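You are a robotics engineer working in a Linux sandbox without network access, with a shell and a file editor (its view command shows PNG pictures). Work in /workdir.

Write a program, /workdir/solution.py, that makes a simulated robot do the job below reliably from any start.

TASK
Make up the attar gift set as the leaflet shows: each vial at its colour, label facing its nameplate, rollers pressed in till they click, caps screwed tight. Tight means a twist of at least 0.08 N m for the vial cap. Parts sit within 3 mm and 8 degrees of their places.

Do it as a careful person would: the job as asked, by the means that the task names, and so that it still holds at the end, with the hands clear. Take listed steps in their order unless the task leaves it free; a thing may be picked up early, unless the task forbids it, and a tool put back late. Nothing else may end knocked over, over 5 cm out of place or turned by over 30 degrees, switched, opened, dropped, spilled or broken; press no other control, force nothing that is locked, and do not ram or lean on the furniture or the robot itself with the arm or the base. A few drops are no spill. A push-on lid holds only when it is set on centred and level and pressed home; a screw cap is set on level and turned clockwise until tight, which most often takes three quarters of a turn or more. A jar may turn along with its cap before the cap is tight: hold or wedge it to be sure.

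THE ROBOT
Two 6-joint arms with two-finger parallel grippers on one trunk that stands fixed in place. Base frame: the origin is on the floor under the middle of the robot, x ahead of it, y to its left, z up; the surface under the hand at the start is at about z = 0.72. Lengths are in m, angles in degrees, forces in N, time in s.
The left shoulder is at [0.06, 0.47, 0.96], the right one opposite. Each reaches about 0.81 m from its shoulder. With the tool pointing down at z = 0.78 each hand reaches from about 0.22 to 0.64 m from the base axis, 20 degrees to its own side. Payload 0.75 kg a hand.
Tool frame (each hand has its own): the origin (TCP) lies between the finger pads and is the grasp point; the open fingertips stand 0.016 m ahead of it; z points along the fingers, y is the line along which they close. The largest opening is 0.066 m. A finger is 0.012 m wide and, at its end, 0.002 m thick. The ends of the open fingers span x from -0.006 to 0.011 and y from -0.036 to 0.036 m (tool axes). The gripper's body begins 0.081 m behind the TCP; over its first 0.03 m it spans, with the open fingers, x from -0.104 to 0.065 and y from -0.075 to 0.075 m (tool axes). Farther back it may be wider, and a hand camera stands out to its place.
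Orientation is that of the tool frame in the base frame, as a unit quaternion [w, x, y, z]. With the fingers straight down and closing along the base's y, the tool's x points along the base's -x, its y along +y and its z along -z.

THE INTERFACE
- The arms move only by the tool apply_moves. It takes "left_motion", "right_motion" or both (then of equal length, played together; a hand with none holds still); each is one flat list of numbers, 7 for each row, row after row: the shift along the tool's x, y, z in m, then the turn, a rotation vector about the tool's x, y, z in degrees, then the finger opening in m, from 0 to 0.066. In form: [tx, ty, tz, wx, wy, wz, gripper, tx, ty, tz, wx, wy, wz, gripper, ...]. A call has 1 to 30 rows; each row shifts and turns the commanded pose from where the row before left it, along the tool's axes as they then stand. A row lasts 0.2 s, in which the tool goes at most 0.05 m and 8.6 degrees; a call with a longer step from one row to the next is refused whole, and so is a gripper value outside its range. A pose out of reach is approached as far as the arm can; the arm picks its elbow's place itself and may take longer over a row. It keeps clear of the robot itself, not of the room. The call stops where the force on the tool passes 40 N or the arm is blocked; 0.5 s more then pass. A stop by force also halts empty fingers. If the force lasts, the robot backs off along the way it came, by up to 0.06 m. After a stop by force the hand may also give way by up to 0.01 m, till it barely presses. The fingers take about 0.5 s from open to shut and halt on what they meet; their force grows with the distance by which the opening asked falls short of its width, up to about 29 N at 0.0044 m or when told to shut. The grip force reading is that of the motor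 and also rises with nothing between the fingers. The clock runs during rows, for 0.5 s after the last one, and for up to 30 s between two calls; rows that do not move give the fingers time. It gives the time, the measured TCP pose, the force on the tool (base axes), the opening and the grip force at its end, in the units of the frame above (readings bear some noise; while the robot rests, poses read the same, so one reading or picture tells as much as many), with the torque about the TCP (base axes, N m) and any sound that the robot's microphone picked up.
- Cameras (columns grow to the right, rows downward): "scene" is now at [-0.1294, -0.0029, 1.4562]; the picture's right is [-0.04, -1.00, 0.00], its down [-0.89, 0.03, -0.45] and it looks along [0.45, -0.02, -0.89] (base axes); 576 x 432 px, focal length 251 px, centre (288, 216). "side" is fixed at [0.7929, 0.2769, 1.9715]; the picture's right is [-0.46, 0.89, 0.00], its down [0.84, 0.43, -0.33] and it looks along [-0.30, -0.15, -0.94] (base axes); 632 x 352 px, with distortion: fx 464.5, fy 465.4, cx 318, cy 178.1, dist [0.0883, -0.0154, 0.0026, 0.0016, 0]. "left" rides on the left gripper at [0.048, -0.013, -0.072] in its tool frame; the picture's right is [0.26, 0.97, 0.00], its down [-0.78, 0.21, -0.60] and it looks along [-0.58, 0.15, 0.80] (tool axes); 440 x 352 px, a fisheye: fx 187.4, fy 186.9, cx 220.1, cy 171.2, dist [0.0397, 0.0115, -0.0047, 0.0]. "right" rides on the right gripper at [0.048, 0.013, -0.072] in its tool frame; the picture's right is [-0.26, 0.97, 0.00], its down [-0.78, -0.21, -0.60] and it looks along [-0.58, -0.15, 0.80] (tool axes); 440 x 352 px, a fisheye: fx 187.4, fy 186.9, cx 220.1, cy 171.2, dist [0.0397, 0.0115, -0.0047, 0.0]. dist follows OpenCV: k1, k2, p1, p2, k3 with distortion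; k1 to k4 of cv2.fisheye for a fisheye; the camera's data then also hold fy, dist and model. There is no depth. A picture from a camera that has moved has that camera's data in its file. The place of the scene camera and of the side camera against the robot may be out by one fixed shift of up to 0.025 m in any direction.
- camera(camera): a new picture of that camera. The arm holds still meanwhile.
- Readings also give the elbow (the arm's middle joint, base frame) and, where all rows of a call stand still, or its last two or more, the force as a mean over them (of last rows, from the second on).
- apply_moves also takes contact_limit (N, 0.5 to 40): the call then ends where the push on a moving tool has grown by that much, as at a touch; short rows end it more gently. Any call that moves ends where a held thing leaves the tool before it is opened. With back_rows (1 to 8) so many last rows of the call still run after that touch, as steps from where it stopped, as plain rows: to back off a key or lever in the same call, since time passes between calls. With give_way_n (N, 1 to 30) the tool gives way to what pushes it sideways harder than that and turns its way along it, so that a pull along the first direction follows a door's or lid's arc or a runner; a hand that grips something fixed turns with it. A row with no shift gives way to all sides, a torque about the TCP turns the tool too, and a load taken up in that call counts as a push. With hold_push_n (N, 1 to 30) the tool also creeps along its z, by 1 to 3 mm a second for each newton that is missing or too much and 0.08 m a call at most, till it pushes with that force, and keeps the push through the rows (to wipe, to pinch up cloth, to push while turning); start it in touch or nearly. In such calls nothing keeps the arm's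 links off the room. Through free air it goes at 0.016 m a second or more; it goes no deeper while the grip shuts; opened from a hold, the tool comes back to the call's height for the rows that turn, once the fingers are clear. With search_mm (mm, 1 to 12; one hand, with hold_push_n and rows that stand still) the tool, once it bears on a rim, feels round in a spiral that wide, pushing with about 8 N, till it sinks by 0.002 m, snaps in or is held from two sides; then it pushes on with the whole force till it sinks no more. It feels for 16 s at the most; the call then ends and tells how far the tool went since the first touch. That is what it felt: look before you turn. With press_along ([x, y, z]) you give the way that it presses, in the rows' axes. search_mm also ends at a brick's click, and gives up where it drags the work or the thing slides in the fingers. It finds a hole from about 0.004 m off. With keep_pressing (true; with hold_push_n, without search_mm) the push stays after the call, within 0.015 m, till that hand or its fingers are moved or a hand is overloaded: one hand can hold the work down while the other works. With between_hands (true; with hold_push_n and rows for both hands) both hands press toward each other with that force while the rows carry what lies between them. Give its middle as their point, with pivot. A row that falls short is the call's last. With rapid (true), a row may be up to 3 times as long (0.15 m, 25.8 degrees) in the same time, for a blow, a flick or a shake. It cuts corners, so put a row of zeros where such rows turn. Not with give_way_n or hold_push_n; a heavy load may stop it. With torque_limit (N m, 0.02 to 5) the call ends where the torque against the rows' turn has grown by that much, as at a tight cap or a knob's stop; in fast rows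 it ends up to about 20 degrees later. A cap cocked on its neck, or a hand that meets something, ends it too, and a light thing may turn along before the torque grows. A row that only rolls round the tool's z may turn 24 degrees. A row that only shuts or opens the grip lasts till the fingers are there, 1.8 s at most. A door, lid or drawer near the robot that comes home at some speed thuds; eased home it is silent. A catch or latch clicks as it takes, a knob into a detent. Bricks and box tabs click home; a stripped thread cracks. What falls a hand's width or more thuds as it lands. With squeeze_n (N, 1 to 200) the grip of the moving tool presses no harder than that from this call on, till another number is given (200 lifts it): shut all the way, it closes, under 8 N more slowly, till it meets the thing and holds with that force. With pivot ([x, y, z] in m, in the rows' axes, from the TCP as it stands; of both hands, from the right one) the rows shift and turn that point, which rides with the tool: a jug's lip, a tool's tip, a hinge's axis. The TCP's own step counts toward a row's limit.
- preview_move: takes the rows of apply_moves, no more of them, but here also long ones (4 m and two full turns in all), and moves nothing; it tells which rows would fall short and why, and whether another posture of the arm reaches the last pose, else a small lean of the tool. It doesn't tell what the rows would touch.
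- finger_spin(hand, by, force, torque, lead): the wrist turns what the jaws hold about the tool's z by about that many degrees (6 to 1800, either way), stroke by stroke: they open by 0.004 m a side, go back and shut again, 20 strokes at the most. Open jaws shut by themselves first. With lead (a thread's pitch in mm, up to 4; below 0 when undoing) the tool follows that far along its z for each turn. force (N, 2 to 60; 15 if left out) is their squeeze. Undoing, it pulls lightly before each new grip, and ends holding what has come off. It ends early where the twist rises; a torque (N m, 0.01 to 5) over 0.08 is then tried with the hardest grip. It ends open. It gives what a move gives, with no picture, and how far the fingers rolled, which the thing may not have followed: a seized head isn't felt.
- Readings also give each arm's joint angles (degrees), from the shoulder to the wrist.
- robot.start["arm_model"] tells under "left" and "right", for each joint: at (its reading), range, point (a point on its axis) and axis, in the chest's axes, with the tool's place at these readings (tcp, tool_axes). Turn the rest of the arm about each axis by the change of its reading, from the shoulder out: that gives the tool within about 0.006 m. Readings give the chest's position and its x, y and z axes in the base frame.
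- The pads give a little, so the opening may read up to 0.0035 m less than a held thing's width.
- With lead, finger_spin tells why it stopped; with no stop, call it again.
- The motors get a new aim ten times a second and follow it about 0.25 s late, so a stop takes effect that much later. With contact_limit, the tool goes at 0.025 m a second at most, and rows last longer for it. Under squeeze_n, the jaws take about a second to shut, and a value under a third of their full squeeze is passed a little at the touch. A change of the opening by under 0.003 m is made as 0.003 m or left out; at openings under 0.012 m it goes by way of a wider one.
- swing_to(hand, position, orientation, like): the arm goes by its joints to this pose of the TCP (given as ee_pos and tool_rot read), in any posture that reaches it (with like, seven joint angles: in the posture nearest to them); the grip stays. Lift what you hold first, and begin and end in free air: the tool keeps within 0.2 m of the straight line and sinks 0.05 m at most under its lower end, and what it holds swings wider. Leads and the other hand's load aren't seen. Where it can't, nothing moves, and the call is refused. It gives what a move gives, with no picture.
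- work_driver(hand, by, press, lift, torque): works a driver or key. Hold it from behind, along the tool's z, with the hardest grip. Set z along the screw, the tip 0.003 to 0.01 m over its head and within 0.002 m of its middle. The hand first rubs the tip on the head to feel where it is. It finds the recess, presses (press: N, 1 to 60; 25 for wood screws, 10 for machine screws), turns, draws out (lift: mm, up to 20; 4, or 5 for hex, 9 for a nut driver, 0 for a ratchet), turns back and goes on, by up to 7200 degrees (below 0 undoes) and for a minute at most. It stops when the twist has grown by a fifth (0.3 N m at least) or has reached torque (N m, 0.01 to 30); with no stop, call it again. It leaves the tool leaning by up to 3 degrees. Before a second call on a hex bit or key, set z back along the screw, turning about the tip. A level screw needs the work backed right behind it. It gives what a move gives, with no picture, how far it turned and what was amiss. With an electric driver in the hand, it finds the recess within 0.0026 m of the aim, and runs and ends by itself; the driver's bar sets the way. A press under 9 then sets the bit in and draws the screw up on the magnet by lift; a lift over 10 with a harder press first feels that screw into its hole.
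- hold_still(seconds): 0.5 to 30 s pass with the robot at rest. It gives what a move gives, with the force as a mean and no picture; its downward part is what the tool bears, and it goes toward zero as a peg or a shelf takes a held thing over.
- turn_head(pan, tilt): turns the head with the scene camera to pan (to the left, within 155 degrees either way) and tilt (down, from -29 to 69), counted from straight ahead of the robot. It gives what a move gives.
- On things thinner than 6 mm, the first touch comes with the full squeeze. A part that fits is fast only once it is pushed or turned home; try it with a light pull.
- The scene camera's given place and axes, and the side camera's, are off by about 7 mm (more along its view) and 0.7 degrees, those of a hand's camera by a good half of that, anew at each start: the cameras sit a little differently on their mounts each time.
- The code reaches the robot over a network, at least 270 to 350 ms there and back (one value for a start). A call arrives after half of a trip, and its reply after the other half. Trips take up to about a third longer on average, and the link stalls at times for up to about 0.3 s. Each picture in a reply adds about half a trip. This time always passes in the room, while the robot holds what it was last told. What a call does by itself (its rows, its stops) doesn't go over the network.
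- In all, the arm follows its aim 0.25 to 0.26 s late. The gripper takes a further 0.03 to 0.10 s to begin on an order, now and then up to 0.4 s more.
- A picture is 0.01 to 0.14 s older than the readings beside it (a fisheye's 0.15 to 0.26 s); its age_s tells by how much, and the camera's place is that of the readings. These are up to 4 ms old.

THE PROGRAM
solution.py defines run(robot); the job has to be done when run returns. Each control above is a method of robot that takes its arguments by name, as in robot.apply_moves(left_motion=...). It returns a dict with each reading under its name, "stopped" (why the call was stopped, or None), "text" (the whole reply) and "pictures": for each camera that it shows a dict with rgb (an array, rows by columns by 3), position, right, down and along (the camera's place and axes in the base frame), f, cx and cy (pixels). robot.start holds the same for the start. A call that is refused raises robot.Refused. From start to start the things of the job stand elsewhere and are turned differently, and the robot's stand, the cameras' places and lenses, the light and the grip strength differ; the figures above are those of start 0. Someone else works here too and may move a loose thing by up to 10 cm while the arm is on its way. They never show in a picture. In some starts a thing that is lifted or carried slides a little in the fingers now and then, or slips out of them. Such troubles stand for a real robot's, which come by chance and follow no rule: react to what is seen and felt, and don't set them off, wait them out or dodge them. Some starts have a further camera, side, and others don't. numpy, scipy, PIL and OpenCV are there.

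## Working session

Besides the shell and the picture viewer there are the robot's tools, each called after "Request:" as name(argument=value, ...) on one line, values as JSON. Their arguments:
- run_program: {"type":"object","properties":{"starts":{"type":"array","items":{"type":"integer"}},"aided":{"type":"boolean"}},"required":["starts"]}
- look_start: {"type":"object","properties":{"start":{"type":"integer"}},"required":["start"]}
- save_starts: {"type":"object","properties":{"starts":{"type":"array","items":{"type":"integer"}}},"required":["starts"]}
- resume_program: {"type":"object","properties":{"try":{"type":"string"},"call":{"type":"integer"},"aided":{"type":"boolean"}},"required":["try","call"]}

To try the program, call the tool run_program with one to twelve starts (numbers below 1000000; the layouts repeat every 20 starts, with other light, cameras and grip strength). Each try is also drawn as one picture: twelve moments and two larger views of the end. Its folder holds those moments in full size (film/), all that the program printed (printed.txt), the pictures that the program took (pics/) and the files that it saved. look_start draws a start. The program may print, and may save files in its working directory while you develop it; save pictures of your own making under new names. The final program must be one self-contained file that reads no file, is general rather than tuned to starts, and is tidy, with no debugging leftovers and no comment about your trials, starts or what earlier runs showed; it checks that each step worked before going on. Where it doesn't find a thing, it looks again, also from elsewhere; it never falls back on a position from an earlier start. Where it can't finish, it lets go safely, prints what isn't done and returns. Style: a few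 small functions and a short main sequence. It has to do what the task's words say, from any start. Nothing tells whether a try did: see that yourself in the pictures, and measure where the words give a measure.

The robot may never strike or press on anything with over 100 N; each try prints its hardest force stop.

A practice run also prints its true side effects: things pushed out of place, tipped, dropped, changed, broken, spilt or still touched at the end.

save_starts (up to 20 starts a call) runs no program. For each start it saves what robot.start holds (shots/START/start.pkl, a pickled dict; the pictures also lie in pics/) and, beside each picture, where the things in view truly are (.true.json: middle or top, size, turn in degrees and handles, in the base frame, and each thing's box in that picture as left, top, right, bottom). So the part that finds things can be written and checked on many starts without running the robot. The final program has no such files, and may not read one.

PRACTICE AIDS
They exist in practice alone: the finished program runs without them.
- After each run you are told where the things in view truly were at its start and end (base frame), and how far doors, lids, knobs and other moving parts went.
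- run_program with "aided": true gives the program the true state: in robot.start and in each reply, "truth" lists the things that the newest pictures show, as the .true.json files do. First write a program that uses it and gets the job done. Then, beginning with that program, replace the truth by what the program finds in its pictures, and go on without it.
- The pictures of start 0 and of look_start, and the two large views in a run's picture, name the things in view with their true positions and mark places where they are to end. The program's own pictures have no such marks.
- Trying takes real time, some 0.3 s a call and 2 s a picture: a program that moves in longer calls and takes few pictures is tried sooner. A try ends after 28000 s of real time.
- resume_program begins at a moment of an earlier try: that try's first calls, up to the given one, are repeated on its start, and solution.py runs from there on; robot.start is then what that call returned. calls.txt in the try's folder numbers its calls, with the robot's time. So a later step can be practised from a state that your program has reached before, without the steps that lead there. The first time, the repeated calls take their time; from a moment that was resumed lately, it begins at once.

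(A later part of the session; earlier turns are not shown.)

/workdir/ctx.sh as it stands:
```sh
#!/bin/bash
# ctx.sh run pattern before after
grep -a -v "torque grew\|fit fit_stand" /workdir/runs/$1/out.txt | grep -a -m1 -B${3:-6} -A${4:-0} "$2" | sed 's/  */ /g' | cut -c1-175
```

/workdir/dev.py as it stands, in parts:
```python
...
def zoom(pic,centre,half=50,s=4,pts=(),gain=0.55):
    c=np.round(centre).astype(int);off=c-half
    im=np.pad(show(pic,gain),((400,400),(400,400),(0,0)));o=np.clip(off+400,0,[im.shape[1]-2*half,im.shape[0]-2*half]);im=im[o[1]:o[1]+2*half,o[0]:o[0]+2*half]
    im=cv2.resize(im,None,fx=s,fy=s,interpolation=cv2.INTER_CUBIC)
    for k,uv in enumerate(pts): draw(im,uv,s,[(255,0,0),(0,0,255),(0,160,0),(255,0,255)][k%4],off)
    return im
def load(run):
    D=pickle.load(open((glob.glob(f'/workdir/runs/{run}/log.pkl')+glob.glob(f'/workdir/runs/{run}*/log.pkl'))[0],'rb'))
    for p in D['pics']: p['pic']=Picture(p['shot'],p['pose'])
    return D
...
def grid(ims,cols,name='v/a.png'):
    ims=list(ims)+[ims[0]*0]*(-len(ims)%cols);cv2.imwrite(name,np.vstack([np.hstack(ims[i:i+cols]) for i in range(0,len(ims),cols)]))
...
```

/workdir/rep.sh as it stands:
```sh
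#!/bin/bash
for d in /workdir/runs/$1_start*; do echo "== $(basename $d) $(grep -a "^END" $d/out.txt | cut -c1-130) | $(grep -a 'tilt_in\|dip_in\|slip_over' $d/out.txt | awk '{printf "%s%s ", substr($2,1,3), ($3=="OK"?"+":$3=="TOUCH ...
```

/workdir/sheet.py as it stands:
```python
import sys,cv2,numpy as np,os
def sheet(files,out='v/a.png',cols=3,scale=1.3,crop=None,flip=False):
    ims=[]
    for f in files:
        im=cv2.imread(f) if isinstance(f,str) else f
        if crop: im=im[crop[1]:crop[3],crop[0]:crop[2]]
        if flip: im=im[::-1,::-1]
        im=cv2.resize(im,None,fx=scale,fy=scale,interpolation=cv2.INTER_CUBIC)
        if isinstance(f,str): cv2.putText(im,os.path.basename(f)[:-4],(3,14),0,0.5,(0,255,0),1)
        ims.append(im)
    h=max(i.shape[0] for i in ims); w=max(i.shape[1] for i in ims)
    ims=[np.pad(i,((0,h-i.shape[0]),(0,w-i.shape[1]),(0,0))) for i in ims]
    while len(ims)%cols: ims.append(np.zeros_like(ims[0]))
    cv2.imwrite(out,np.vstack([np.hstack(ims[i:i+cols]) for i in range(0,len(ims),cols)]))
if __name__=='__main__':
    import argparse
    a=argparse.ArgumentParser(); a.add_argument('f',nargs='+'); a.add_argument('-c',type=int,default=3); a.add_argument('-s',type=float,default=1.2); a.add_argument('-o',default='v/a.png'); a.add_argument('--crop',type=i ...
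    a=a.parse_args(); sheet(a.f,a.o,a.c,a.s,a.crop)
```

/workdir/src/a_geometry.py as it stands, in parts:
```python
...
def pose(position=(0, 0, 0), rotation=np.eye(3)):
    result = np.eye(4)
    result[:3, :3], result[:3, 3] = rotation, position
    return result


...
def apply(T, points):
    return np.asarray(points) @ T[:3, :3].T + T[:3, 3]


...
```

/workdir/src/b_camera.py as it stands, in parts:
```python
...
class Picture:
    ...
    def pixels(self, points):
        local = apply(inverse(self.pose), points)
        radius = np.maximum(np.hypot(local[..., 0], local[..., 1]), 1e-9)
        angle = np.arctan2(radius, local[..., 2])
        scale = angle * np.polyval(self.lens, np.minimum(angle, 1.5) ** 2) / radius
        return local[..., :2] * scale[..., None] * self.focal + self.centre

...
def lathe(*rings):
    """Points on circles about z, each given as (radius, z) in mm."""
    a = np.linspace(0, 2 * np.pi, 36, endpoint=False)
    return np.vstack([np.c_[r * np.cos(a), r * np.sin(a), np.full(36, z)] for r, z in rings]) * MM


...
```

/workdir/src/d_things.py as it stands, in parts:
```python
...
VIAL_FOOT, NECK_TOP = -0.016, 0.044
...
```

```bash
cd /workdir && cat harness.py faults.py exp.py exp_real.py keep.py dev.py; ls runs/041_start43; grep -a -v "torque grew" runs/041_start43/out.txt | sed 's/  */ /g' | cut -c1-160 | head -70
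```

```text
# ---------------------------------------------------------------- development harness
import pickle, contextlib, traceback, time, sys
np.set_printoptions(precision=2, suppress=True, linewidth=200)
LOG = []
U6 = np.repeat([1e3, 57.296], 3)
class Spy:
    def __init__(s, robot):
        s._r = robot; s.start = robot.start; s.Refused = robot.Refused; s.n = 0; s.truth = {}
    def __getattr__(s, name):
        def call(**kw):
            r = getattr(s._r, name)(**kw); s.n += 1; s.last = r
            extra = [l for l in r['text'].split('\n') if not l.startswith(('stops so far', 't:', 'left_', 'right_', 'chest', 'head', 'left joints', 'right joints'))]
            if name != 'camera' and (extra or r.get('stopped')) and 'torque grew' not in (r.get('stopped') or ''): print('  [%d]' % s.n, (r.get('stopped') or str(extra)).split(';')[0][:110])
            LOG.append(('call', s.n, name, kw, {k: v for k, v in r.items() if k != 'pictures'}))
            return r
        return call
_look = Arm.look
PICS = []; BENCH = []
def look(s, tag=''):
    import sys
    p = _look(s); p.tag = tag = tag or sys._getframe(1).f_code.co_name + '<' + sys._getframe(2).f_code.co_name
    shot = s.robot.last['pictures'][s.hand]
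    PICS.append(dict(n=s.robot.n, tag=tag, hand=s.hand, shot=shot, pose=p.pose, tool=s.tool, readings=s.readings, gap=s.gap, truth=s.robot.last.get('truth'),
                     tools={a.hand: (a.tool, a.gap) for a in ARMS}, held=s.held, kind=s.part and s.part.kind.name,
                     stand=BENCH and BENCH[0].stand, stage=BENCH and list(BENCH[0].stage.values())))
    return p
Arm.look = look
ARMS = []
_init = Arm.__init__
def init(s, *a):
    _init(s, *a); ARMS.append(s)
Arm.__init__ = init
def run(robot):
    with open('out.txt', 'w') as f, contextlib.redirect_stdout(f):
        try: main(Spy(robot))
        except Exception: traceback.print_exc(file=f)
    pickle.dump(dict(log=LOG, pics=PICS, cal={a.hand: (a.offset, a.mount, a.mount_error) for a in ARMS}), open('log.pkl', 'wb'))
    print(open("out.txt").read()[-40:])
def start_key(robot): return tuple(np.round(np.r_[robot.start['left_ee_pos'], robot.start['right_ee_pos']], 4))
def quat(T): return [float(v) for v in np.roll(Rotation.from_matrix(T[:3, :3]).as_quat(), 1)]
def truths(robot):
    seen = {}
    for t in list(robot.start.get('truth') or []) + [t for p in PICS for t in (p['truth'] or [])]:
        seen[t['name'], round(t['centre'][0], 2), round(t['centre'][1], 2)] = t
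    return list(seen.values())
def calibrated(robot, arms):
    import os
    name = '/workdir/cal/%s.pkl' % '_'.join('%.4f' % v for v in start_key(robot))
    if os.path.exists(name):
        stand, cal, TT = pickle.load(open(name, 'rb'))
        for a in arms: a.offset, a.mount, a.mount_error = cal[a.hand]
        for a in arms[::-1]: park(a)
    else:
        stand = calibrate(arms); TT = truths(robot)
        pickle.dump((stand, {a.hand: (a.offset, a.mount, a.mount_error) for a in arms}, TT), open('cal_' + os.path.basename(name), 'wb'))
    print('stand', to_vector(stand) * U6, 'calls', robot.n)
    for a in arms: print(a.offset / DEG, a.mount_error * U6)
    t = [t for t in TT if 'stand' in t['name']][0]
    return stand, TT, stand @ inverse(level_pose(*t['centre'][:2], t['yaw'] * DEG, STAND_TOP))
def st(arm,tag,target=None):
    r=arm.reply;h=arm.hand
    print(tag,'n',arm.robot.n,'t',r['t'],'p',arm.tool[:3,3]*1e3,'miss',None if target is None else arm.miss(target)*U6,'gap',arm.gap,'gf',r[h+'_finger_force'],'F',r[h+'_contact_force'],'M',r[h+'_wrist_torque'],'lag',(arm.command-arm.readings)/DEG,'sag',arm.sag/DEG)
def resync(arm): arm.command=arm.readings+arm.sag
def truth_now(arm,name,near=None,tag=''):
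    arm.look(tag); c=[t for t in PICS[-1]['truth'] if name in t['name']]
    if near is not None: c.sort(key=lambda t:np.linalg.norm(np.array(t['centre'][:2])-near[:2]))
    print('   truth',tag,c[:1] and (c[0]['name'],c[0]['centre'],c[0]['yaw'],c[0]['tilt'],c[0]['foot_top_z']))
    return c[0] if c else None
def goto(arm,T,tag,**k):
    arm.line(T);n=arm.robot.n;ok=arm.settle(T,**k);st(arm,tag+' %s/%d'%(ok,arm.robot.n-n),T)
def layout_of(robot):
    for s in range(20):
        if start_key(robot)==tuple(np.round(np.r_[[(st:=pickle.load(open('/workdir/shots/%d/start.pkl'%s,'rb')))['left_ee_pos'],st['right_ee_pos']]].ravel(),4)): return s

def ck_name(r): return 'ck_%s.pkl' % '_'.join('%.4f' % v for v in np.r_[r['t'], r['left_ee_pos'], r['right_ee_pos']])
KINDS = {k.name: k for k in VIALS + [ROLLER, CAP]}
def checkpoint(bench, extra, tag):
    robot = bench.arms[0].robot; robot.hold_still(seconds=0.5)
    extra = dict(extra, n=robot.n + extra.get('n0', 0))
    pk = lambda p: (p.kind.name, p.pose, p.score)
    d = {k: v for k, v in vars(bench).items() if k not in ('arms', 'parts', 'stage', 'mistaken', 'tries', 'sounds', 'approaches')}
    pickle.dump((d, [{k: v for k, v in vars(a).items() if k not in ('robot', 'reply', 'part', 'sounds')} for a in bench.arms], [pk(p) for p in bench.parts],
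                 {v.name: b for v, b in bench.stage.items()}, extra), open(ck_name(robot.last), 'wb'))
    print('CHECKPOINT', tag, 'call', robot.n + extra.get('n0', 0), 't', robot.last['t'])
def restore(bench):
    import os
    import glob
    r = bench.arms[0].robot.start; key = lambda n: np.array([float(v) for v in n.split('ck_')[1][:-4].split('_')])
    if r['t'] < 1: return None
    gap, name = min((np.linalg.norm((key(n) - key(ck_name(r))) * [1e-4, 1, 1, 1, 1, 1, 1]), n) for n in glob.glob('/workdir/cal/ck_*'))
    print('restore', gap, name, r['t'])
    d, arms, parts, built, extra = pickle.load(open(name, 'rb')); un = lambda p: Part(KINDS[p[0]], *p[1:])
    vars(bench).update(d); bench.parts = [un(p) for p in parts]; bench.stage = {KINDS[k]: (b if isinstance(b, int) else (0, 1, 3, 4)[len(b)]) for k, b in built.items()}
    for a, v in zip(bench.arms, arms): vars(a).update(v)
    return extra
def truth_of(name, near):
    c = [t for t in (PICS[-1]['truth'] or []) if name in t['name'] and (name != 'roller' or 'plug' in t['name'])]
    c.sort(key=lambda t: np.linalg.norm(np.array(t['centre']) - near))
    return c[0] if c else None
def compare(tag, name, T, length):
    mid = apply(T, (0, 0, length / 2)); t = truth_of(name, mid)
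    print('   %s %s n%d est %s tilt %.0f yaw %.0f' % (tag, name, PICS[-1]['n'], mid * 1e3, np.arccos(np.clip(T[2, 2], -1, 1)) / DEG, heading(T[:, 0] if T[2, 2] > .7 else T[:, 2]) / DEG),
          t and 'true-est %s tilt %s yaw %s' % ((np.array(t['centre']) - mid) * 1e3, t['tilt'], t['yaw']))
def spy(name, after):
    f = globals()[name]
    def g(*a, **k):
        r = f(*a, **k); after(r, *a, **k); return r
    globals()[name] = g
def show_carry(c, *a):
    if c: g = c.grasp.pose; print('PLAN', a[1].kind.name if len(a) > 1 else 'stand', c.arm.hand, 'final' if c.final else 'stage', 'pitch %.0f cost %.1f' % (np.arccos(np.clip(-g[2, 2], -1, 1)) / DEG, c.cost), 'ends' if abs(g[2, 1]) > .5 else '', c.start[:3, 3], c.end[:3, 3], 'cam z %.2f %.2f' % ((c.start @ g)[2, 0], (c.end @ g)[2, 0]))
spy('plan_sweep', lambda r, b, p: print('SWEEP', p.kind.name, p.middle, 'shift', r[0] * 1e3, r[1].hand, 'z', r[2][:3, 2]))
spy('plan_carry', show_carry); spy('plan_stand', show_carry)
spy('find_in_hand', lambda r, arm, *a: compare('held', arm.part.kind.name, arm.tool @ arm.held, arm.part.kind.length))
spy('fit_stand', lambda r, bench, *a: compare('fit', 'stand', bench.stand, -.024))
_letgo = let_go
def let_go(arm):
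    part, T = arm.part, arm.part and arm.tool @ arm.held; _letgo(arm)
    if part and part.kind is not STAND_KIND: arm.look('released'); compare('released', part.kind.name, T, part.kind.length)
_fr = fit_resting
def fit_resting(*a, **k):
    import sys
    r = _fr(*a, **k)
    if sys._getframe(1).f_code.co_name == 'pick_up': print('   again %.2f' % r.score, (r.pose - a[3] @ a[2])[:3, 3] * 1e3)
    return r
_insp = Bench.inspect
def inspect(s, part, *a):
    n = len(PICS); r = _insp(s, part, *a); compare('inspected(%d, %s)' % (len(PICS) - n, r), part.kind.name, part.pose, part.kind.length); return r
Bench.inspect = inspect
def begin(robot):
    bench = Bench(robot); BENCH.append(bench); extra = restore(bench)
    if extra is not None: extra['n0'] = extra.get('n', 0)
    if extra is None:
        bench.stand, TT, fix = calibrated(robot, bench.arms); extra = dict(fix=fix)
        bench.survey(); print('survey', ['%s %.2f %s' % (p.kind.name, p.score, p.middle[:2]) for p in bench.parts], bench.front)
        checkpoint(bench, extra, 'survey')
    return bench, extra


spy('find_on_axis', lambda r, pic, pieces, T, *a: print('   axis n%d' % PICS[-1]['n'], {id(NECK): 'neck', id(ROLLER_TOP): 'roller', id(CAP_TOP): 'cap'}[id(pieces)], 'score %.2f' % r[1], (r[0] - T)[:2, 3] * 1e3))
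AIM = []
_move = move
def move(arm, T, stride=0.012, touching=False):
    _move(arm, T, stride, touching)
    if AIM and touching:
        rim, edge = AIM[0]; d = (apply(arm.tool @ arm.held, edge) - apply(rim, edge)) * 1e3; out = unit(rim[:3, :3] @ edge) if edge.any() else rim[:3, 0]
        print('      n%d edge out %.1f side %.1f z %.1f' % (arm.robot.n, d @ out, d @ np.cross(UP, out), d[2]), 'Fz', arm.reply[arm.hand + '_contact_force'][2])
def aimed(name):
    f = globals()[name]
    def g(arm, rim, *a):
        AIM[:] = [(rim, a[0] if a else np.zeros(3))]
        try: r = f(arm, rim, *a); print('   ', name, arm.part.kind.name, 'OK' if r else 'MISSED'); return r
        finally: AIM.clear()
    globals()[name] = g
aimed('tilt_in'); aimed('slip_over')
_dip = dip_in
def dip_in(arm, rim):
    n = arm.robot.n; d = _dip(arm, rim); e = (arm.tool @ arm.held - rim)[:2, 3] * 1e3; a = unit(arm.tool[:3, 2] * [1, 1, 0])[:2]
    print('    dip_in roller', 'TOUCH' if sys._getframe(1).f_locals['count'] == 0 else 'OK' if d > .0028 else 'MISSED', 'n%d calls %d depth %.1f ahead %.1f left %.1f' % (arm.robot.n, arm.robot.n - n, d * 1e3, e @ a, e @ [-a[1], a[0]]), 'Fz', arm.reply[arm.hand + '_contact_force'][2])
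    return d
def show_turn(r, bench, arm, vial):
    c, v, s = (truth_of(n, arm.tool[:3, 3]) or {} for n in ('vial cap', 'attar vial', 'stand'))
    print('   turned n%d %.0f' % (arm.robot.n, r / DEG), 'before: cap', c.get('centre'), c.get('yaw'), c.get('tilt'), 'vial', v.get('centre'), v.get('yaw'), 'stand', s.get('centre'), s.get('yaw'), 'tool', arm.tool[:3, 3] * 1e3)
spy('turn_cap', show_turn)
def work(bench, extra, until=TIGHT, lost=False, most=20):
    troubles = 0
    while min(bench.stage.values()) < until and troubles < most:
        try:
            if lost: free_hands(bench); look_around(bench); print('survey', ['%s %.2f %s' % (p.kind.name, p.score, p.middle[:2]) for p in bench.parts])
            if lost or not any(bench.stage.values()): place_stand(bench)
            lost = False; next_step(bench)
            checkpoint(bench, extra, ''.join(map(str, bench.stage.values())))
        except Trouble as e:
            print('TROUBLE n%d' % (bench.arms[0].robot.n + extra.get('n0', 0)), e); troubles += 1; lost = True
    free_hands(bench)
    try:
        look_at_stand(bench, bench.arms[0]); TT = PICS[-1]['truth']; S = [t for t in TT if 'stand' in t['name']][0]
        near = [t for t in TT if np.linalg.norm(np.array(t['centre'][:2]) - S['centre'][:2]) < .07]
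        verdict = 'yaws %s z %s' % ([int(wrap(t['yaw'] - S['yaw'], 360)) for t in near if 'attar vial' in t['name']], sorted(int(round(t['centre'][2] * 1e3)) for t in near if t is not S))
    except Exception as e: verdict = repr(e)
    for arm in bench.arms: park(arm)
    print('END', list(bench.stage.values()), 'troubles', troubles, verdict)
FAULT = dict(p=0.0, left=0, kinds=('rose', 'jasmine', 'khus', 'roller', 'cap'))
RNG = []
_travel = travel
def travel(arm, target, blocks=UNEXPLORED):
    if not RNG: RNG.append(np.random.default_rng(int(abs(sum(start_key(arm.robot))) * 1e4) + FAULT.get('seed', 0)))
    if arm.part and arm.part.kind.name in FAULT['kinds'] and FAULT['left'] and sys._getframe(1).f_code.co_name != 'set_down' and RNG[0].random() < FAULT['p']:
        FAULT['left'] -= 1; share = RNG[0].choice([0, .3, .6, .8, 1.0]); name = arm.part.kind.name
        if share: _travel(arm, shifted(forward(arm.hand, arm.joints + share * (arm.solve(target) - arm.joints)), 0.01 * UP), blocks)
        p = arm.tool[:3, 3]; arm.grip(arm.gap + .008); arm.robot.hold_still(seconds=1.5); arm.grip(0); arm.look('dropped'); t = truth_of(name, p)
        print('INJECT n%d' % arm.robot.n, name, 'share', share, 'from', p, 'to', t and (t['centre'], t['tilt']), 'in stand', t and apply(inverse(BENCH[0].stand), t['centre']) * 1e3)
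        raise Trouble('dropped on purpose')
    _travel(arm, target, blocks)
def main(robot): work(*begin(robot), until=CLICKED, most=3)
_binit = Bench.__init__
def binit(s, robot): _binit(s, robot); BENCH.append(s)
Bench.__init__ = binit
_mus = make_up_set
COUNT = [0]
def make_up_set(bench):
    try: _mus(bench)
    except Exception as e:
        COUNT[0] += 1; print('TROUBLE n%d' % bench.arms[0].robot.n, e)
        if not isinstance(e, Trouble): traceback.print_exc(file=sys.stdout)
        raise
spy('next_step', lambda r, bench: checkpoint(bench, {}, ''.join(map(str, bench.stage.values()))))
spy('look_around', lambda r, bench: print('survey', ['%s %.2f %s' % (p.kind.name, p.score, p.middle[:2]) for p in bench.parts]))
_cal = calibrate
def calibrate(arms):
    stand = _cal(arms); robot = arms[0].robot
    pickle.dump((stand, {a.hand: (a.offset, a.mount, a.mount_error) for a in arms}, truths(robot)), open('cal_%s.pkl' % '_'.join('%.4f' % v for v in start_key(robot)), 'wb'))
    print('calibrated n%d' % robot.n, [(a.offset / DEG, a.mount_error * U6) for a in arms]); return stand
def main(robot):
    real_run(robot); bench = BENCH[0]
    try:
        look_at_stand(bench, bench.arms[0]); TT = PICS[-1]['truth']; S = [t for t in TT if 'stand' in t['name']][0]
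        near = [t for t in TT if np.linalg.norm(np.array(t['centre'][:2]) - S['centre'][:2]) < .07]
        verdict = 'yaws %s z %s' % ([int(wrap(t['yaw'] - S['yaw'], 360)) for t in near if 'attar vial' in t['name']], sorted(int(round(t['centre'][2] * 1e3)) for t in near if t is not S))
    except Exception as e: verdict = repr(e)
    for arm in bench.arms: park(arm)
    print('END', list(bench.stage.values()), 'troubles', COUNT[0], verdict)
    print(list(bench.stage.values()), 'troubles', COUNT[0])
real_run = run
import glob,pickle,sys,os
for _f in sorted(glob.glob('/workdir/src/[a-y]_*.py')): exec(compile(open(_f).read(),_f,'exec'))
from sheet import sheet
np.set_printoptions(precision=2,suppress=True,linewidth=200)
def given_pose(p):
    U,_,V=np.linalg.svd(np.column_stack([p['right'],p['down'],p['along']])); return pose(p['position'],U@V)
def show(pic,gain=0.55): return (np.clip(pic.light*gain,0,1)**(1/2.2)*255).astype(np.uint8)[:,:,::-1].copy()
def draw(im,uv,s,col=(0,0,255),off=(0,0)):
    for u in np.asarray(uv).reshape(-1,2): cv2.circle(im,(int(((u[0]-off[0]+.5)*s-.5)*16),int(((u[1]-off[1]+.5)*s-.5)*16)),14,col,-1,cv2.LINE_AA,4)
def zoom(pic,centre,half=50,s=4,pts=(),gain=0.55):
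    c=np.round(centre).astype(int);off=c-half
    im=np.pad(show(pic,gain),((400,400),(400,400),(0,0)));o=np.clip(off+400,0,[im.shape[1]-2*half,im.shape[0]-2*half]);im=im[o[1]:o[1]+2*half,o[0]:o[0]+2*half]
    im=cv2.resize(im,None,fx=s,fy=s,interpolation=cv2.INTER_CUBIC)
    for k,uv in enumerate(pts): draw(im,uv,s,[(255,0,0),(0,0,255),(0,160,0),(255,0,255)][k%4],off)
    return im
def load(run):
    D=pickle.load(open((glob.glob(f'/workdir/runs/{run}/log.pkl')+glob.glob(f'/workdir/runs/{run}*/log.pkl'))[0],'rb'))
    for p in D['pics']: p['pic']=Picture(p['shot'],p['pose'])
    return D
def raw(p): return p['shot']['rgb'][:,:,::-1].copy()
U6=np.repeat([1e3,57.296],3)
def plane(pic,T,u=(-20,20),v=(-5,65),s=8,gain=.5,grid=5):
    """picture laid on the x-z plane of T (mm), with a grid"""
    U,V=np.meshgrid(np.arange(u[0],u[1],1/s),np.arange(v[1],v[0],-1/s))
    im=lookup(show(pic,gain),pic.pixels(apply(T,np.dstack([U,0*U,V])*MM)),cv2.INTER_CUBIC).copy()
    for a in range(int(np.ceil(u[0]/grid))*grid,u[1],grid):
        for b in range(int(np.ceil(v[0]/grid))*grid,v[1],grid):
            cv2.circle(im,(int((a-u[0])*s),int((v[1]-b)*s)),1 if (a%10 or b%10) else 2,(255,0,0) if a and b else (0,0,255),-1)
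    return im
def facing(T,eye):
    e=apply(inverse(T),eye);return T@pose((0,0,0),rot_z(heading(e)+np.pi/2))
def poly_dist(pic,corners,pts):
    """signed pixel distance of pts from a convex piece's outline"""
    ring=silhouette(corners,pic.eye)-pic.eye
    inward=unit(np.cross(ring,np.roll(ring,-1,0)))
    return -(unit(pic.rays(pts))@inward.T).min(1)*pic.focal[0]
def fit_shape(sets,make,p0,psig,sigma=(3,3,.05,.1,.1,5),reaches=(3,2,2,2),view_sigma=0.4):
    """sets: list of (pictures,T). returns params, poses"""
    p=np.array(p0,float);Ts=[T for _,T in sets];nv=sum(len(s[0]) for s in sets);sh=np.zeros((nv,2))
    for reach in reaches:
        obs=[];M=make(p);v=0
        for k,(pics,_) in enumerate(sets):
            for pic in pics:
                eye=apply(inverse(Ts[k]),pic.eye)
                for m,piece in enumerate(M):
                    pts,al=outline(piece[0],eye);keep=np.ones(len(pts),bool)
                    for o in M:
                        if o is not piece and o[2] and piece[2]: keep&=~covered(pts,o[0],eye,.004)
                    if len(piece)>3: keep&=piece[3](pts,eye)
                    if keep.sum()<2: continue
                    e,n,f,_=find_edges(pic,apply(Ts[k],pts[keep]),al[keep]@Ts[k][:3,:3].T,np.tile(piece[1],(keep.sum(),1)),reach)
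                    if f.any(): obs.append((k,v,pic,m,e[f]))
                v+=1
        sg=np.array(sigma)*np.repeat([MM,DEG],3)
        def res(x):
            M=make(x[:len(p)]);TT=[Ts[k]@from_vector(x[len(p)+6*k:][:6]*sg) for k in range(len(sets))];S=x[len(p)+6*len(sets):].reshape(-1,2)
            return np.concatenate([poly_dist(pic,apply(TT[k],M[m][0]),e+S[v]) for k,v,pic,m,e in obs]+[(x[:len(p)]-p0)/psig*.3,x[len(p):len(p)+6*len(sets)]*.3,S.ravel()/view_sigma*.3*3])
        r=least_squares(res,np.r_[p,np.zeros(6*len(sets)),sh.ravel()],loss='soft_l1',f_scale=.3,max_nfev=12,diff_step=None,x_scale=1.0)
        p=r.x[:len(p)];Ts=[Ts[k]@from_vector(r.x[len(p)+6*k:][:6]*sg) for k in range(len(sets))];sh=r.x[len(p)+6*len(sets):].reshape(-1,2)
        print(p,'med',np.median(abs(r.fun)).round(3),len(r.fun))
    return p,Ts
def overlay(pic,M,T,half=40,s=5,gain=.5):
    pts,al,st=model_edges([m[:3] for m in M],apply(inverse(T),pic.eye))
    uv=pic.pixels(apply(T,pts));return zoom(pic,(uv.min(0)+uv.max(0))/2,half,s,[uv],gain)
def lying_at(c,yaw,length): 
    return pose(c,rot_z(yaw)@rot_y(np.pi/2))@pose((0,0,-length/2))
def recal(D):
    for p in D['pics']:
        o,m,e=D['cal'][p['hand']];p['pic'].pose=forward(p['hand'],p['readings']+o)@m@from_vector(e)
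    return D
DS=(0,1,2,3,5,6,7,9,12,15,16,19)
def data(s):
    D=pickle.load(open(f'runs/009_start{s}/log.pkl','rb'));parts,fix,stand=pickle.load(open(f'runs/009_start{s}/parts.pkl','rb'))
    P=[p for p in D['pics'] if p['tag']]
    for p in P: p['pic']=Picture(p['shot'],p['pose'])
    return P,parts,fix,stand
def grid(ims,cols,name='v/a.png'):
    ims=list(ims)+[ims[0]*0]*(-len(ims)%cols);cv2.imwrite(name,np.vstack([np.hstack(ims[i:i+cols]) for i in range(0,len(ims),cols)]))
def label(im,text): cv2.putText(im,text,(3,14),0,.45,(0,0,255),1,cv2.LINE_AA);return im
def true_of(p,name,near):
    c=[t for t in (p['truth'] or []) if {'roller':'plug','cap':'vial cap'}.get(name,name) in t['name']]
    return min(c,key=lambda t:np.linalg.norm(t['centre']-near)) if c else None
calls.txt
ck_1328.6000_0.4046_0.4700_0.9783_0.3363_-0.0758_0.8560.pkl
ck_1348.5000_0.4045_0.4700_0.9783_0.3183_-0.0588_0.8666.pkl
film
film.png
log.pkl
out.txt
pics
printed.txt
solution.py
restore 0.0002828427124745917 /workdir/cal/ck_986.7000_0.3980_0.4714_0.9783_0.3137_-0.0020_0.8642.pkl 986.7
 inspected(3, True) roller n7 est [343.46 271.99 727.2 ] tilt 90 yaw -45 true-est [ 4.54 2.01 -0.2 ] tilt 90 yaw 137.0
PLAN roller left stage pitch 65 cost 5.0 [0.34 0.28 0.73] [0.38 0.11 0.73] cam z 0.42 0.42
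 again 0.67 [ 0.44 -0.59 -0.16]
 released roller n27 est [391.13 119.73 726.94] tilt 90 yaw 30 true-est [4.87 2.27 0.06] tilt 90 yaw 120.0
 inspected(3, True) roller n33 est [391.93 120.13 726.91] tilt 90 yaw 31 true-est [4.07 1.87 0.09] tilt 90 yaw 120.0
PLAN roller left final pitch 55 cost 1.2 [0.38 0.11 0.73] [ 0.32 -0.06 0.78] cam z -0.57 0.82
 again 0.46 [-2.95 -2.35 0.14]
 held roller n42 est [315.93 -11.27 822.89] tilt 1 yaw -87 true-est [ 4.07 1.27 -0.89] tilt 1 yaw 81.0
 fit stand n42 est [317.26 -61.37 732. ] tilt 0 yaw 92 true-est [3.74 2.37 0. ] tilt 0 yaw 92.0
 axis n42 neck score 0.32 [-0.31 -0.08]
TROUBLE n491 the jasmine vial's neck is not where it should be
 released roller n53 est [391.08 60.65 728.53] tilt 90 yaw 60 true-est [ 2.92 1.35 -1.53] tilt 90 yaw 150.0
 fit stand n57 est [317.06 -60.49 732. ] tilt 0 yaw 93 true-est [3.94 1.49 0. ] tilt 0 yaw 92.0
survey ['cap 1.89 [0.32 0.07]', 'cap 1.81 [0.39 0.19]', 'roller 1.65 [0.39 0.06]', 'cap 1.64 [0.32 0.2 ]']
 inspected(3, True) roller n89 est [390.39 60.55 727.05] tilt 90 yaw 64 true-est [ 3.61 1.45 -0.05] tilt 90 yaw 150.0
PLAN roller left stage pitch 65 cost 5.2 [0.39 0.05 0.73] [0.46 0.07 0.73] cam z -0.42 -0.42
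 again 0.40 [-0.53 -4.1 0.08]
 released roller n107 est [451.71 59.95 727.17] tilt 90 yaw -150 true-est [ 5.29 3.05 -0.17] tilt 90 yaw -58.0
 inspected(3, True) roller n113 est [453.58 60.72 727.5 ] tilt 90 yaw -148 true-est [ 3.42 2.28 -0.5 ] tilt 90 yaw -58.0
PLAN roller right final pitch 55 cost 1.6 [0.46 0.07 0.73] [ 0.32 -0.06 0.78] cam z -0.57 0.82
 again 0.50 [ 0.99 2.01 -0.03]
 held roller n128 est [ 316.7 -105.02 821.8 ] tilt 1 yaw 93 true-est [3.3 3.02 0.2 ] tilt 1 yaw -100.0
 fit stand n128 est [317.16 -61.87 732. ] tilt 0 yaw 93 true-est [3.84 2.87 0. ] tilt 0 yaw 92.0
 axis n128 neck score 0.93 [0.26 1.25]
 dip_in roller TOUCH n137 calls 8 depth -2.4 ahead 1.9 left -1.3 Fz 11.2
 held roller n140 est [ 318.68 -104.12 823.23] tilt 1 yaw 93 true-est [ 3.32 2.12 -0.23] tilt 1 yaw -99.0
 fit stand n140 est [317.81 -61.85 732. ] tilt 0 yaw 93 true-est [3.19 2.85 0. ] tilt 0 yaw 92.0
 axis n140 neck score 0.95 [0.21 0.96]
 dip_in roller OK n149 calls 8 depth 5.8 ahead 0.2 left 1.1 Fz 3.1
 released roller n153 est [316.96 -60.81 792.67] tilt 1 yaw 93 true-est [ 4.04 1.81 -0.67] tilt 0 yaw -101.0
CHECKPOINT 323 call 603 t 1328.6
 fit stand n156 est [316.23 -59.9 732. ] tilt 0 yaw 93 true-est [4.77 0.9 0. ] tilt 0 yaw 92.0
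 axis n156 roller score 0.98 [0.94 0.17]
 [163] ['heard: snap']
CHECKPOINT 333 call 614 t 1348.5
 fit stand n168 est [316.57 -60.17 732. ] tilt 0 yaw 93 true-est [4.43 1.17 0. ] tilt 0 yaw 92.0
END [3, 3, 3] troubles 1 yaws [0, 0, 0] z [758, 758, 758, 791, 791, 791]
```

```bash
cd /workdir && export OMP_NUM_THREADS=1 && cat > t66.py <<'E'
from dev import *
D=load('041_start43')
ims=[]
for n in (42,128):
    p=[p for p in D['pics'] if p['n']==n][0]; pic=p['pic']
    T=p['stand']@pose((0,0,NECK_TOP))
    uv=pic.pixels(apply(T,lathe((7.3,0))[::3]))
    ims+= [zoom(pic,uv.mean(0),100,3,[uv]), zoom(pic,uv.mean(0),30,10,[uv])]
grid(ims,2)
E
python t66.py
```

```text
(no output)
```

View /workdir/v/a.png

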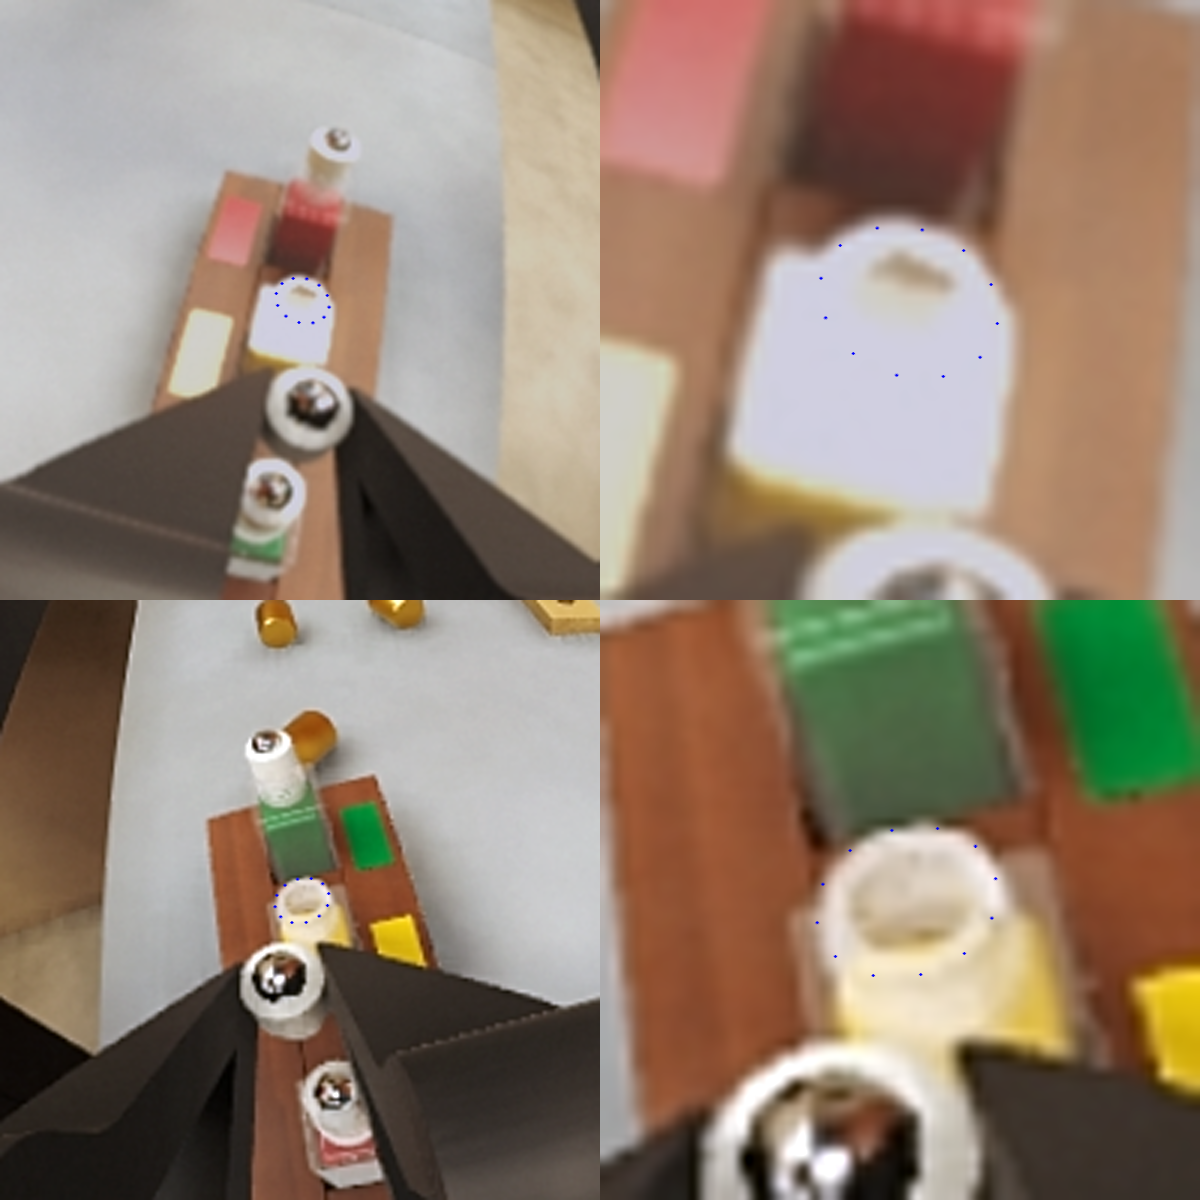

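Request:
resume_program(try="040_start48", call=332, aided=true)

```text
start 48: the program ran to its end; ended at 1097 s after 111 calls; force stops 0; side effects: none; picture: runs/042_start48/film.png
truly, at the start (base frame, m): attar gift stand middle [0.482, 0.092, 0.732], turned -104.0 degrees; rose attar vial middle [0.436, -0.184, 0.75], turned -104.0 degrees; jasmine attar vial middle [0.484, -0.076, 0.75], turned -167.0 degrees; khus attar vial middle [0.325, -0.122, 0.75], turned -46.0 degrees; roller plug middle [0.247, 0.059, 0.727], turned 176.0 degrees; vial cap middle [0.326, 0.135, 0.731], turned -42.0 degrees; roller plug middle [0.391, 0.355, 0.727], turned -90.0 degrees; vial cap middle [0.235, 0.126, 0.731], turned -178.0 degrees; roller plug middle [0.294, -0.01, 0.727], turned -164.0 degrees; vial cap middle [0.314, 0.247, 0.731], turned 72.0 degrees; leaflet middle [0.727, 0.089, 0.853], turned -92.0 degrees; new dial middle [0.44, -0.44, 0.727], turned -90.0 degrees
truly, at the end (base frame, m): attar gift stand middle [0.387, -0.042, 0.732], turned -76.0 degrees; rose attar vial middle [0.374, 0.012, 0.758], turned -76.0 degrees; jasmine attar vial middle [0.387, -0.041, 0.758], turned -76.0 degrees; khus attar vial middle [0.4, -0.096, 0.758], turned -76.0 degrees; roller plug middle [0.374, 0.012, 0.791], turned 43.0 degrees; vial cap middle [0.326, 0.135, 0.731], turned -42.0 degrees; roller plug middle [0.4, -0.096, 0.791], turned 71.0 degrees; vial cap middle [0.235, 0.126, 0.731], turned -178.0 degrees; roller plug middle [0.387, -0.041, 0.791], turned -46.0 degrees; vial cap middle [0.314, 0.247, 0.731], turned 72.0 degrees; new dial middle [0.44, -0.44, 0.727], turned -90.0 degrees; knurled dome nut middle [0.37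, -0.69, 0.784], turned -90.0 degrees; minute hand middle [0.39, -0.69, 0.774], turned -90.0 degrees; hour hand middle [0.382, -0.69, 0.765], turned -90.0 degrees; knurled ring nut middle [0.37, -0.69, 0.757], turned -90.0 degrees; stained dial middle [0.37, -0.69, 0.757], turned -90.0 degrees
 0, 0] z [758, 758, 758, 791, 791, 791]
```

```bash
cd /workdir; ./rep.sh 042; ./rep.sh 040; ./ctx.sh 040_start47 "no cap stands" 22 3;  echo; ./ctx.sh 040_start42 "shifted in the fingers" 8 3
```

```text
== 042_start48 END [3, 3, 3] troubles 0 yaws [0, 0, 0] z [758, 758, 758, 791, 791, 791] | rol. rol- rol- rol- rol- rol+ | turns 
== 040_start40 END [5, 5, 5] troubles 1 yaws [2, 1, -3] z [758, 758, 758, 791, 791, 791, 791, 791, 792] | ros+ jas+ khu+ rol. rol+ rol. rol+ rol. rol+ cap+ cap+ cap+ | turns 150 150 150 150 150 146 4 2 150 150 150 150 149 149 6 3 150 150 150 150 149 145 17 
TROUBLE n183 the hand was stopped or lost what it held
== 040_start41 END [5, 5, 5] troubles 0 yaws [-4, -2, -1] z [758, 758, 758, 791, 791, 792] | ros+ jas+ khu+ rol. rol+ rol. rol+ rol. rol+ cap+ cap+ cap+ | turns 149 150 149 149 150 146 13 150 150 150 150 149 137 7 150 150 150 149 149 144 2 
== 040_start42 END [5, 5, 5] troubles 1 yaws [0, 1, -3] z [758, 758, 758, 791, 791, 791, 791, 791, 791] | ros+ jas+ khu+ rol. rol- rol- rol- rol+ rol. rol+ rol. rol+ cap+ cap+ cap- cap+ | turns 150 149 149 149 150 148 3 4 149 150 150 150 149 149 9 10 150 150 150 149 150 148 1 2 
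TROUBLE n645 the cap has shifted in the fingers
== 040_start43 END [3, 2, 3] troubles 25 yaws [0, 0, 0] z [758, 758, 758, 791, 791] | ros+ jas+ khu- khu+ rol. rol+ rol. rol+ | turns 
TROUBLE n78 the stand is not where it was seen
TROUBLE n329 the roller is not where it was seen
TROUBLE n495 the roller has shifted in the fingers
TROUBLE n558 the jasmine vial's neck is not where it should be
TROUBLE n598 no roller clicks into the jasmine vial
TROUBLE n652 the jasmine vial's neck is not where it should be
TROUBLE n709 the jasmine vial's neck is not where it should be
TROUBLE n749 no roller clicks into the jasmine vial
TROUBLE n803 the jasmine vial's neck is not where it should be
TROUBLE n860 the jasmine vial's neck is not where it should be
TROUBLE n903 no roller clicks into the jasmine vial
TROUBLE n950 the jasmine vial's neck is not where it should be
TROUBLE n1008 the jasmine vial's neck is not where it should be
TROUBLE n1049 no roller clicks into the jasmine vial
TROUBLE n1099 the jasmine vial's neck is not where it should be
TROUBLE n1161 the jasmine vial's neck is not where it should be
TROUBLE n1209 no roller clicks into the jasmine vial
TROUBLE n1258 the jasmine vial's neck is not where it should be
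TROUBLE n1317 the jasmine vial's neck is not where it should be
TROUBLE n1360 no roller clicks into the jasmine vial
TROUBLE n1407 the jasmine vial's neck is not where it should be
TROUBLE n1464 the jasmine vial's neck is not where it should be
TROUBLE n1508 no roller clicks into the jasmine vial
TROUBLE n1547 the roller is not where it was seen
TROUBLE n1595 the jasmine vial's neck is not where it should be
== 040_start44 END [5, 5, 5] troubles 2 yaws [-1, 1, -2] z [758, 758, 758, 791, 791, 792, 792] | ros+ jas+ khu+ rol. rol+ rol. rol- rol+ rol. rol- rol- rol- rol- rol- rol- rol- rol- rol. rol+ cap+ cap- cap+ cap+ | turns 150 150 150 150 149 147 10 5 150 149 149 149 150 141 2 150 150 149 150 149 149 14 12 
TROUBLE n208 the roller is not where it was seen
TROUBLE n546 the roller does not find the rose vial's neck
== 040_start45 END [5, 5, 5] troubles 1 yaws [-1, 1, 0] z [758, 758, 758, 791, 791, 791, 791, 791, 791] | ros+ jas+ khu+ rol. rol+ rol. rol+ rol. rol+ cap+ cap+ cap+ | turns 150 150 149 150 150 149 6 1 149 149 149 150 150 146 2 150 150 150 149 150 149 11 9 
SWEEP roller [0.52 0.26 0.73] shift [-73.22 -32.24   0.  ] left z [ 0. -0. -1.]
TROUBLE n273 the roller is not where it was seen
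== 040_start46 END [5, 5, 5] troubles 1 yaws [-2, 0, 2] z [758, 758, 758, 791, 791, 791, 791, 791, 792] | ros+ jas+ khu+ rol. rol- rol+ rol. rol+ rol. rol- rol- rol- rol+ cap+ cap+ cap+ | turns 149 150 150 150 149 149 9 8 149 149 149 150 150 149 11 9 150 150 150 150 150 149 10 8 
TROUBLE n687 the cap is not where it was seen
== 040_start47 END [5, 5, 5] troubles 6 yaws [-1, 1, 2] z [758, 758, 758, 791, 791, 792] | ros+ jas+ khu- khu+ rol. rol+ rol. rol+ rol. rol+ cap+ cap+ cap+ | turns 150 149 150 149 150 150 149 6 5 150 149 149 150 150 146 11 5 150 150 150 150 149 3 3 
TROUBLE n94 the hand was stopped or lost what it held
TROUBLE n138 the hand was stopped or lost what it held
TROUBLE n595 the stand is not where it was seen
TROUBLE n695 no cap stands on the jasmine vial
TROUBLE n1024 no loose cap is in sight
TROUBLE n1064 no loose cap is in sight
== 040_start48 END [3, 3, 2] troubles 25 yaws [0, 0, 0] z [758, 758, 758, 791, 791] | ros+ jas+ khu+ rol. rol- rol- rol+ rol. rol+ rol. rol- rol- rol- rol- rol- rol- rol- rol- rol. rol- rol- rol- rol- rol- rol- rol- rol- rol. rol- rol- rol- rol- rol- rol- rol- rol- rol. rol- rol- rol- rol- rol- rol- rol- rol- rol. rol- rol+ rol. rol- rol- rol- rol- rol- rol- rol- rol- rol. rol- rol- rol- rol- rol- rol- rol- rol- rol. rol- rol- rol- rol- rol- rol- rol- rol- rol. rol- rol- rol- rol- rol- rol- rol- rol- rol. rol- rol- rol- rol- rol- rol- rol- rol- rol. rol- rol- rol- rol- rol- rol- rol- rol- rol. rol- rol- rol- rol- rol- rol- rol- rol- rol. rol- rol- rol- rol- rol- rol- rol- rol- rol. rol- rol- rol- rol- rol- rol- rol- rol- rol. rol- rol- rol- rol- rol- rol- rol- rol- rol. rol- rol- rol- rol- rol- rol- rol- rol- rol. rol- rol- rol- rol- rol- rol- rol- rol- | turns 
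TROUBLE n440 the roller does not find the khus vial's neck
TROUBLE n597 the roller does not find the khus vial's neck
TROUBLE n746 the roller does not find the khus vial's neck
TROUBLE n786 no roller clicks into the khus vial
TROUBLE n941 the roller does not find the khus vial's neck
TROUBLE n1007 the roller is not where it was seen
TROUBLE n1039 no roller clicks into the khus vial
TROUBLE n1159 no roller clicks into the khus vial
TROUBLE n1352 the roller does not find the khus vial's neck
TROUBLE n1513 the roller does not find the khus vial's neck
TROUBLE n1554 no roller clicks into the khus vial
TROUBLE n1704 the roller does not find the khus vial's neck
TROUBLE n1872 the roller does not find the khus vial's neck
TROUBLE n1912 no roller clicks into the khus vial
TROUBLE n2073 the roller does not find the khus vial's neck
TROUBLE n2231 the roller does not find the khus vial's neck
TROUBLE n2284 no roller clicks into the khus vial
TROUBLE n2441 the roller does not find the khus vial's neck
TROUBLE n2604 the roller does not find the khus vial's neck
TROUBLE n2657 no roller clicks into the khus vial
TROUBLE n2804 the roller does not find the khus vial's neck
TROUBLE n2957 the roller does not find the khus vial's neck
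TROUBLE n3008 no roller clicks into the khus vial
TROUBLE n3159 the roller does not find the khus vial's neck
TROUBLE n3314 the roller does not find the khus vial's neck
== 040_start49 END [5, 5, 5] troubles 1 yaws [-2, -2, -1] z [758, 758, 758, 791, 791, 791] | ros+ jas+ khu+ rol. rol+ rol. rol+ rol. rol+ cap+ cap+ cap+ | turns 149 150 149 149 150 146 8 150 150 150 150 150 150 15 11 149 150 149 149 150 149 18 19 
TROUBLE n472 the stand is not where it was seen
TROUBLE n595 the stand is not where it was seen
Setback: the stand is not where it was seen.
 released cap n607 est [449.65 60.33 732.2 ] tilt 90 yaw 60 true-est [ 3.35 -7.33 -0.2 ] tilt 90 yaw 149.0
 fit stand n611 est [382.72 -78.02 732. ] tilt 0 yaw -177 true-est [ 1.28 -4.98 0. ] tilt 0 yaw -178.0
survey ['cap 1.87 [0.45 0.06]', 'cap 1.83 [0.35 0.08]', 'cap 1.77 [0.32 0.14]']
 inspected(3, True) cap n643 est [448.09 57.12 732.66] tilt 90 yaw 59 true-est [ 4.91 -4.12 -0.66] tilt 90 yaw 149.0
PLAN cap left final pitch 60 cost 0.8 [0.44 0.04 0.73] [ 0.38 -0.08 0.78] cam z -0.50 0.87
 again 0.93 [0.69 1.61 1.37]
 held cap n653 est [394.31 -12.96 827.88] tilt 1 yaw -102 true-est [ 3.69 -4.04 -0.88] tilt 0 yaw 55.0
 fit stand n653 est [381.18 -79.26 732. ] tilt 0 yaw -176 true-est [ 2.82 -3.74 0. ] tilt 0 yaw -178.0
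 axis n653 roller score 0.75 [ 0.02 -1.24]
 n659 edge out -0.1 side 0.1 z 10.2 Fz 3.1
 n660 edge out -0.4 side -0.7 z 4.8 Fz 3.4
 n661 edge out 0.4 side 0.7 z 0.9 Fz 3.3
 slip_over cap OK
 released cap n665 est [381.93 -81.12 803.86] tilt 0 yaw -101 true-est [ 2.07 -2.88 -7.86] tilt 0 yaw 51.0
CHECKPOINT 343 call 666 t 1425.9
 fit stand n669 est [381.54 -80.26 732. ] tilt 0 yaw -177 true-est [ 2.46 -2.74 0. ] tilt 0 yaw -178.0
 axis n669 cap score 0.82 [-0.22 0.83]
 turned n682 150 before: cap [0.384, -0.084, 0.796] 51.0 0 vial [0.384, -0.084, 0.758] -178.0 stand [0.384, -0.083, 0.732] -178.0 tool [383.72 -79.63 805.37]
 fit stand n684 est [397.5 -80.29 732. ] tilt 0 yaw -177 true-est [-13.5 -2.71 0. ] tilt 0 yaw -178.0
 axis n684 cap score 0.61 [3.81 0.41]
TROUBLE n695 no cap stands on the jasmine vial
Setback: no cap stands on the jasmine vial.
 fit stand n700 est [386.37 -67.22 732. ] tilt 0 yaw -174 true-est [ 2.63 -4.78 0. ] tilt 0 yaw -175.0
survey ['cap 1.85 [0.35 0.08]', 'cap 1.83 [0.32 0.14]']

CHECKPOINT 533 call 602 t 1354.7
 inspected(3, True) cap n609 est [383.27 88.23 731.92] tilt 90 yaw 132 true-est [-3.27 0.77 -0.92] tilt 90 yaw -49.0
PLAN cap left stage pitch 75 cost 5.1 [0.39 0.08 0.73] [0.45 0.1 0.73] cam z -0.26 -0.26
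 again 0.89 [0.27 0.71 0.92]
 released cap n627 est [451.35 119.2 733.68] tilt 90 yaw 90 true-est [-5.35 -0.2 -2.68] tilt 90 yaw 179.0
 inspected(3, True) cap n634 est [448.73 118.39 732.5 ] tilt 90 yaw 90 true-est [-2.73 0.61 -1.5 ] tilt 90 yaw 179.0
PLAN cap left final pitch 45 cost 0.5 [0.45 0.1 0.73] [ 0.4 -0.04 0.78] cam z -0.71 0.71
 again 0.93 [-0.77 0.59 1.09]
TROUBLE n645 the cap has shifted in the fingers
Setback: the cap has shifted in the fingers.
 released cap n653 est [451.41 120.65 737.46] tilt 90 yaw 91 true-est [-3.41 -2.65 -6.46] tilt 90 yaw -180.0
 fit stand n657 est [395.98 -37.46 732. ] tilt 0 yaw 96 true-est [-1.98 1.46 0. ] tilt 0 yaw 96.0
```

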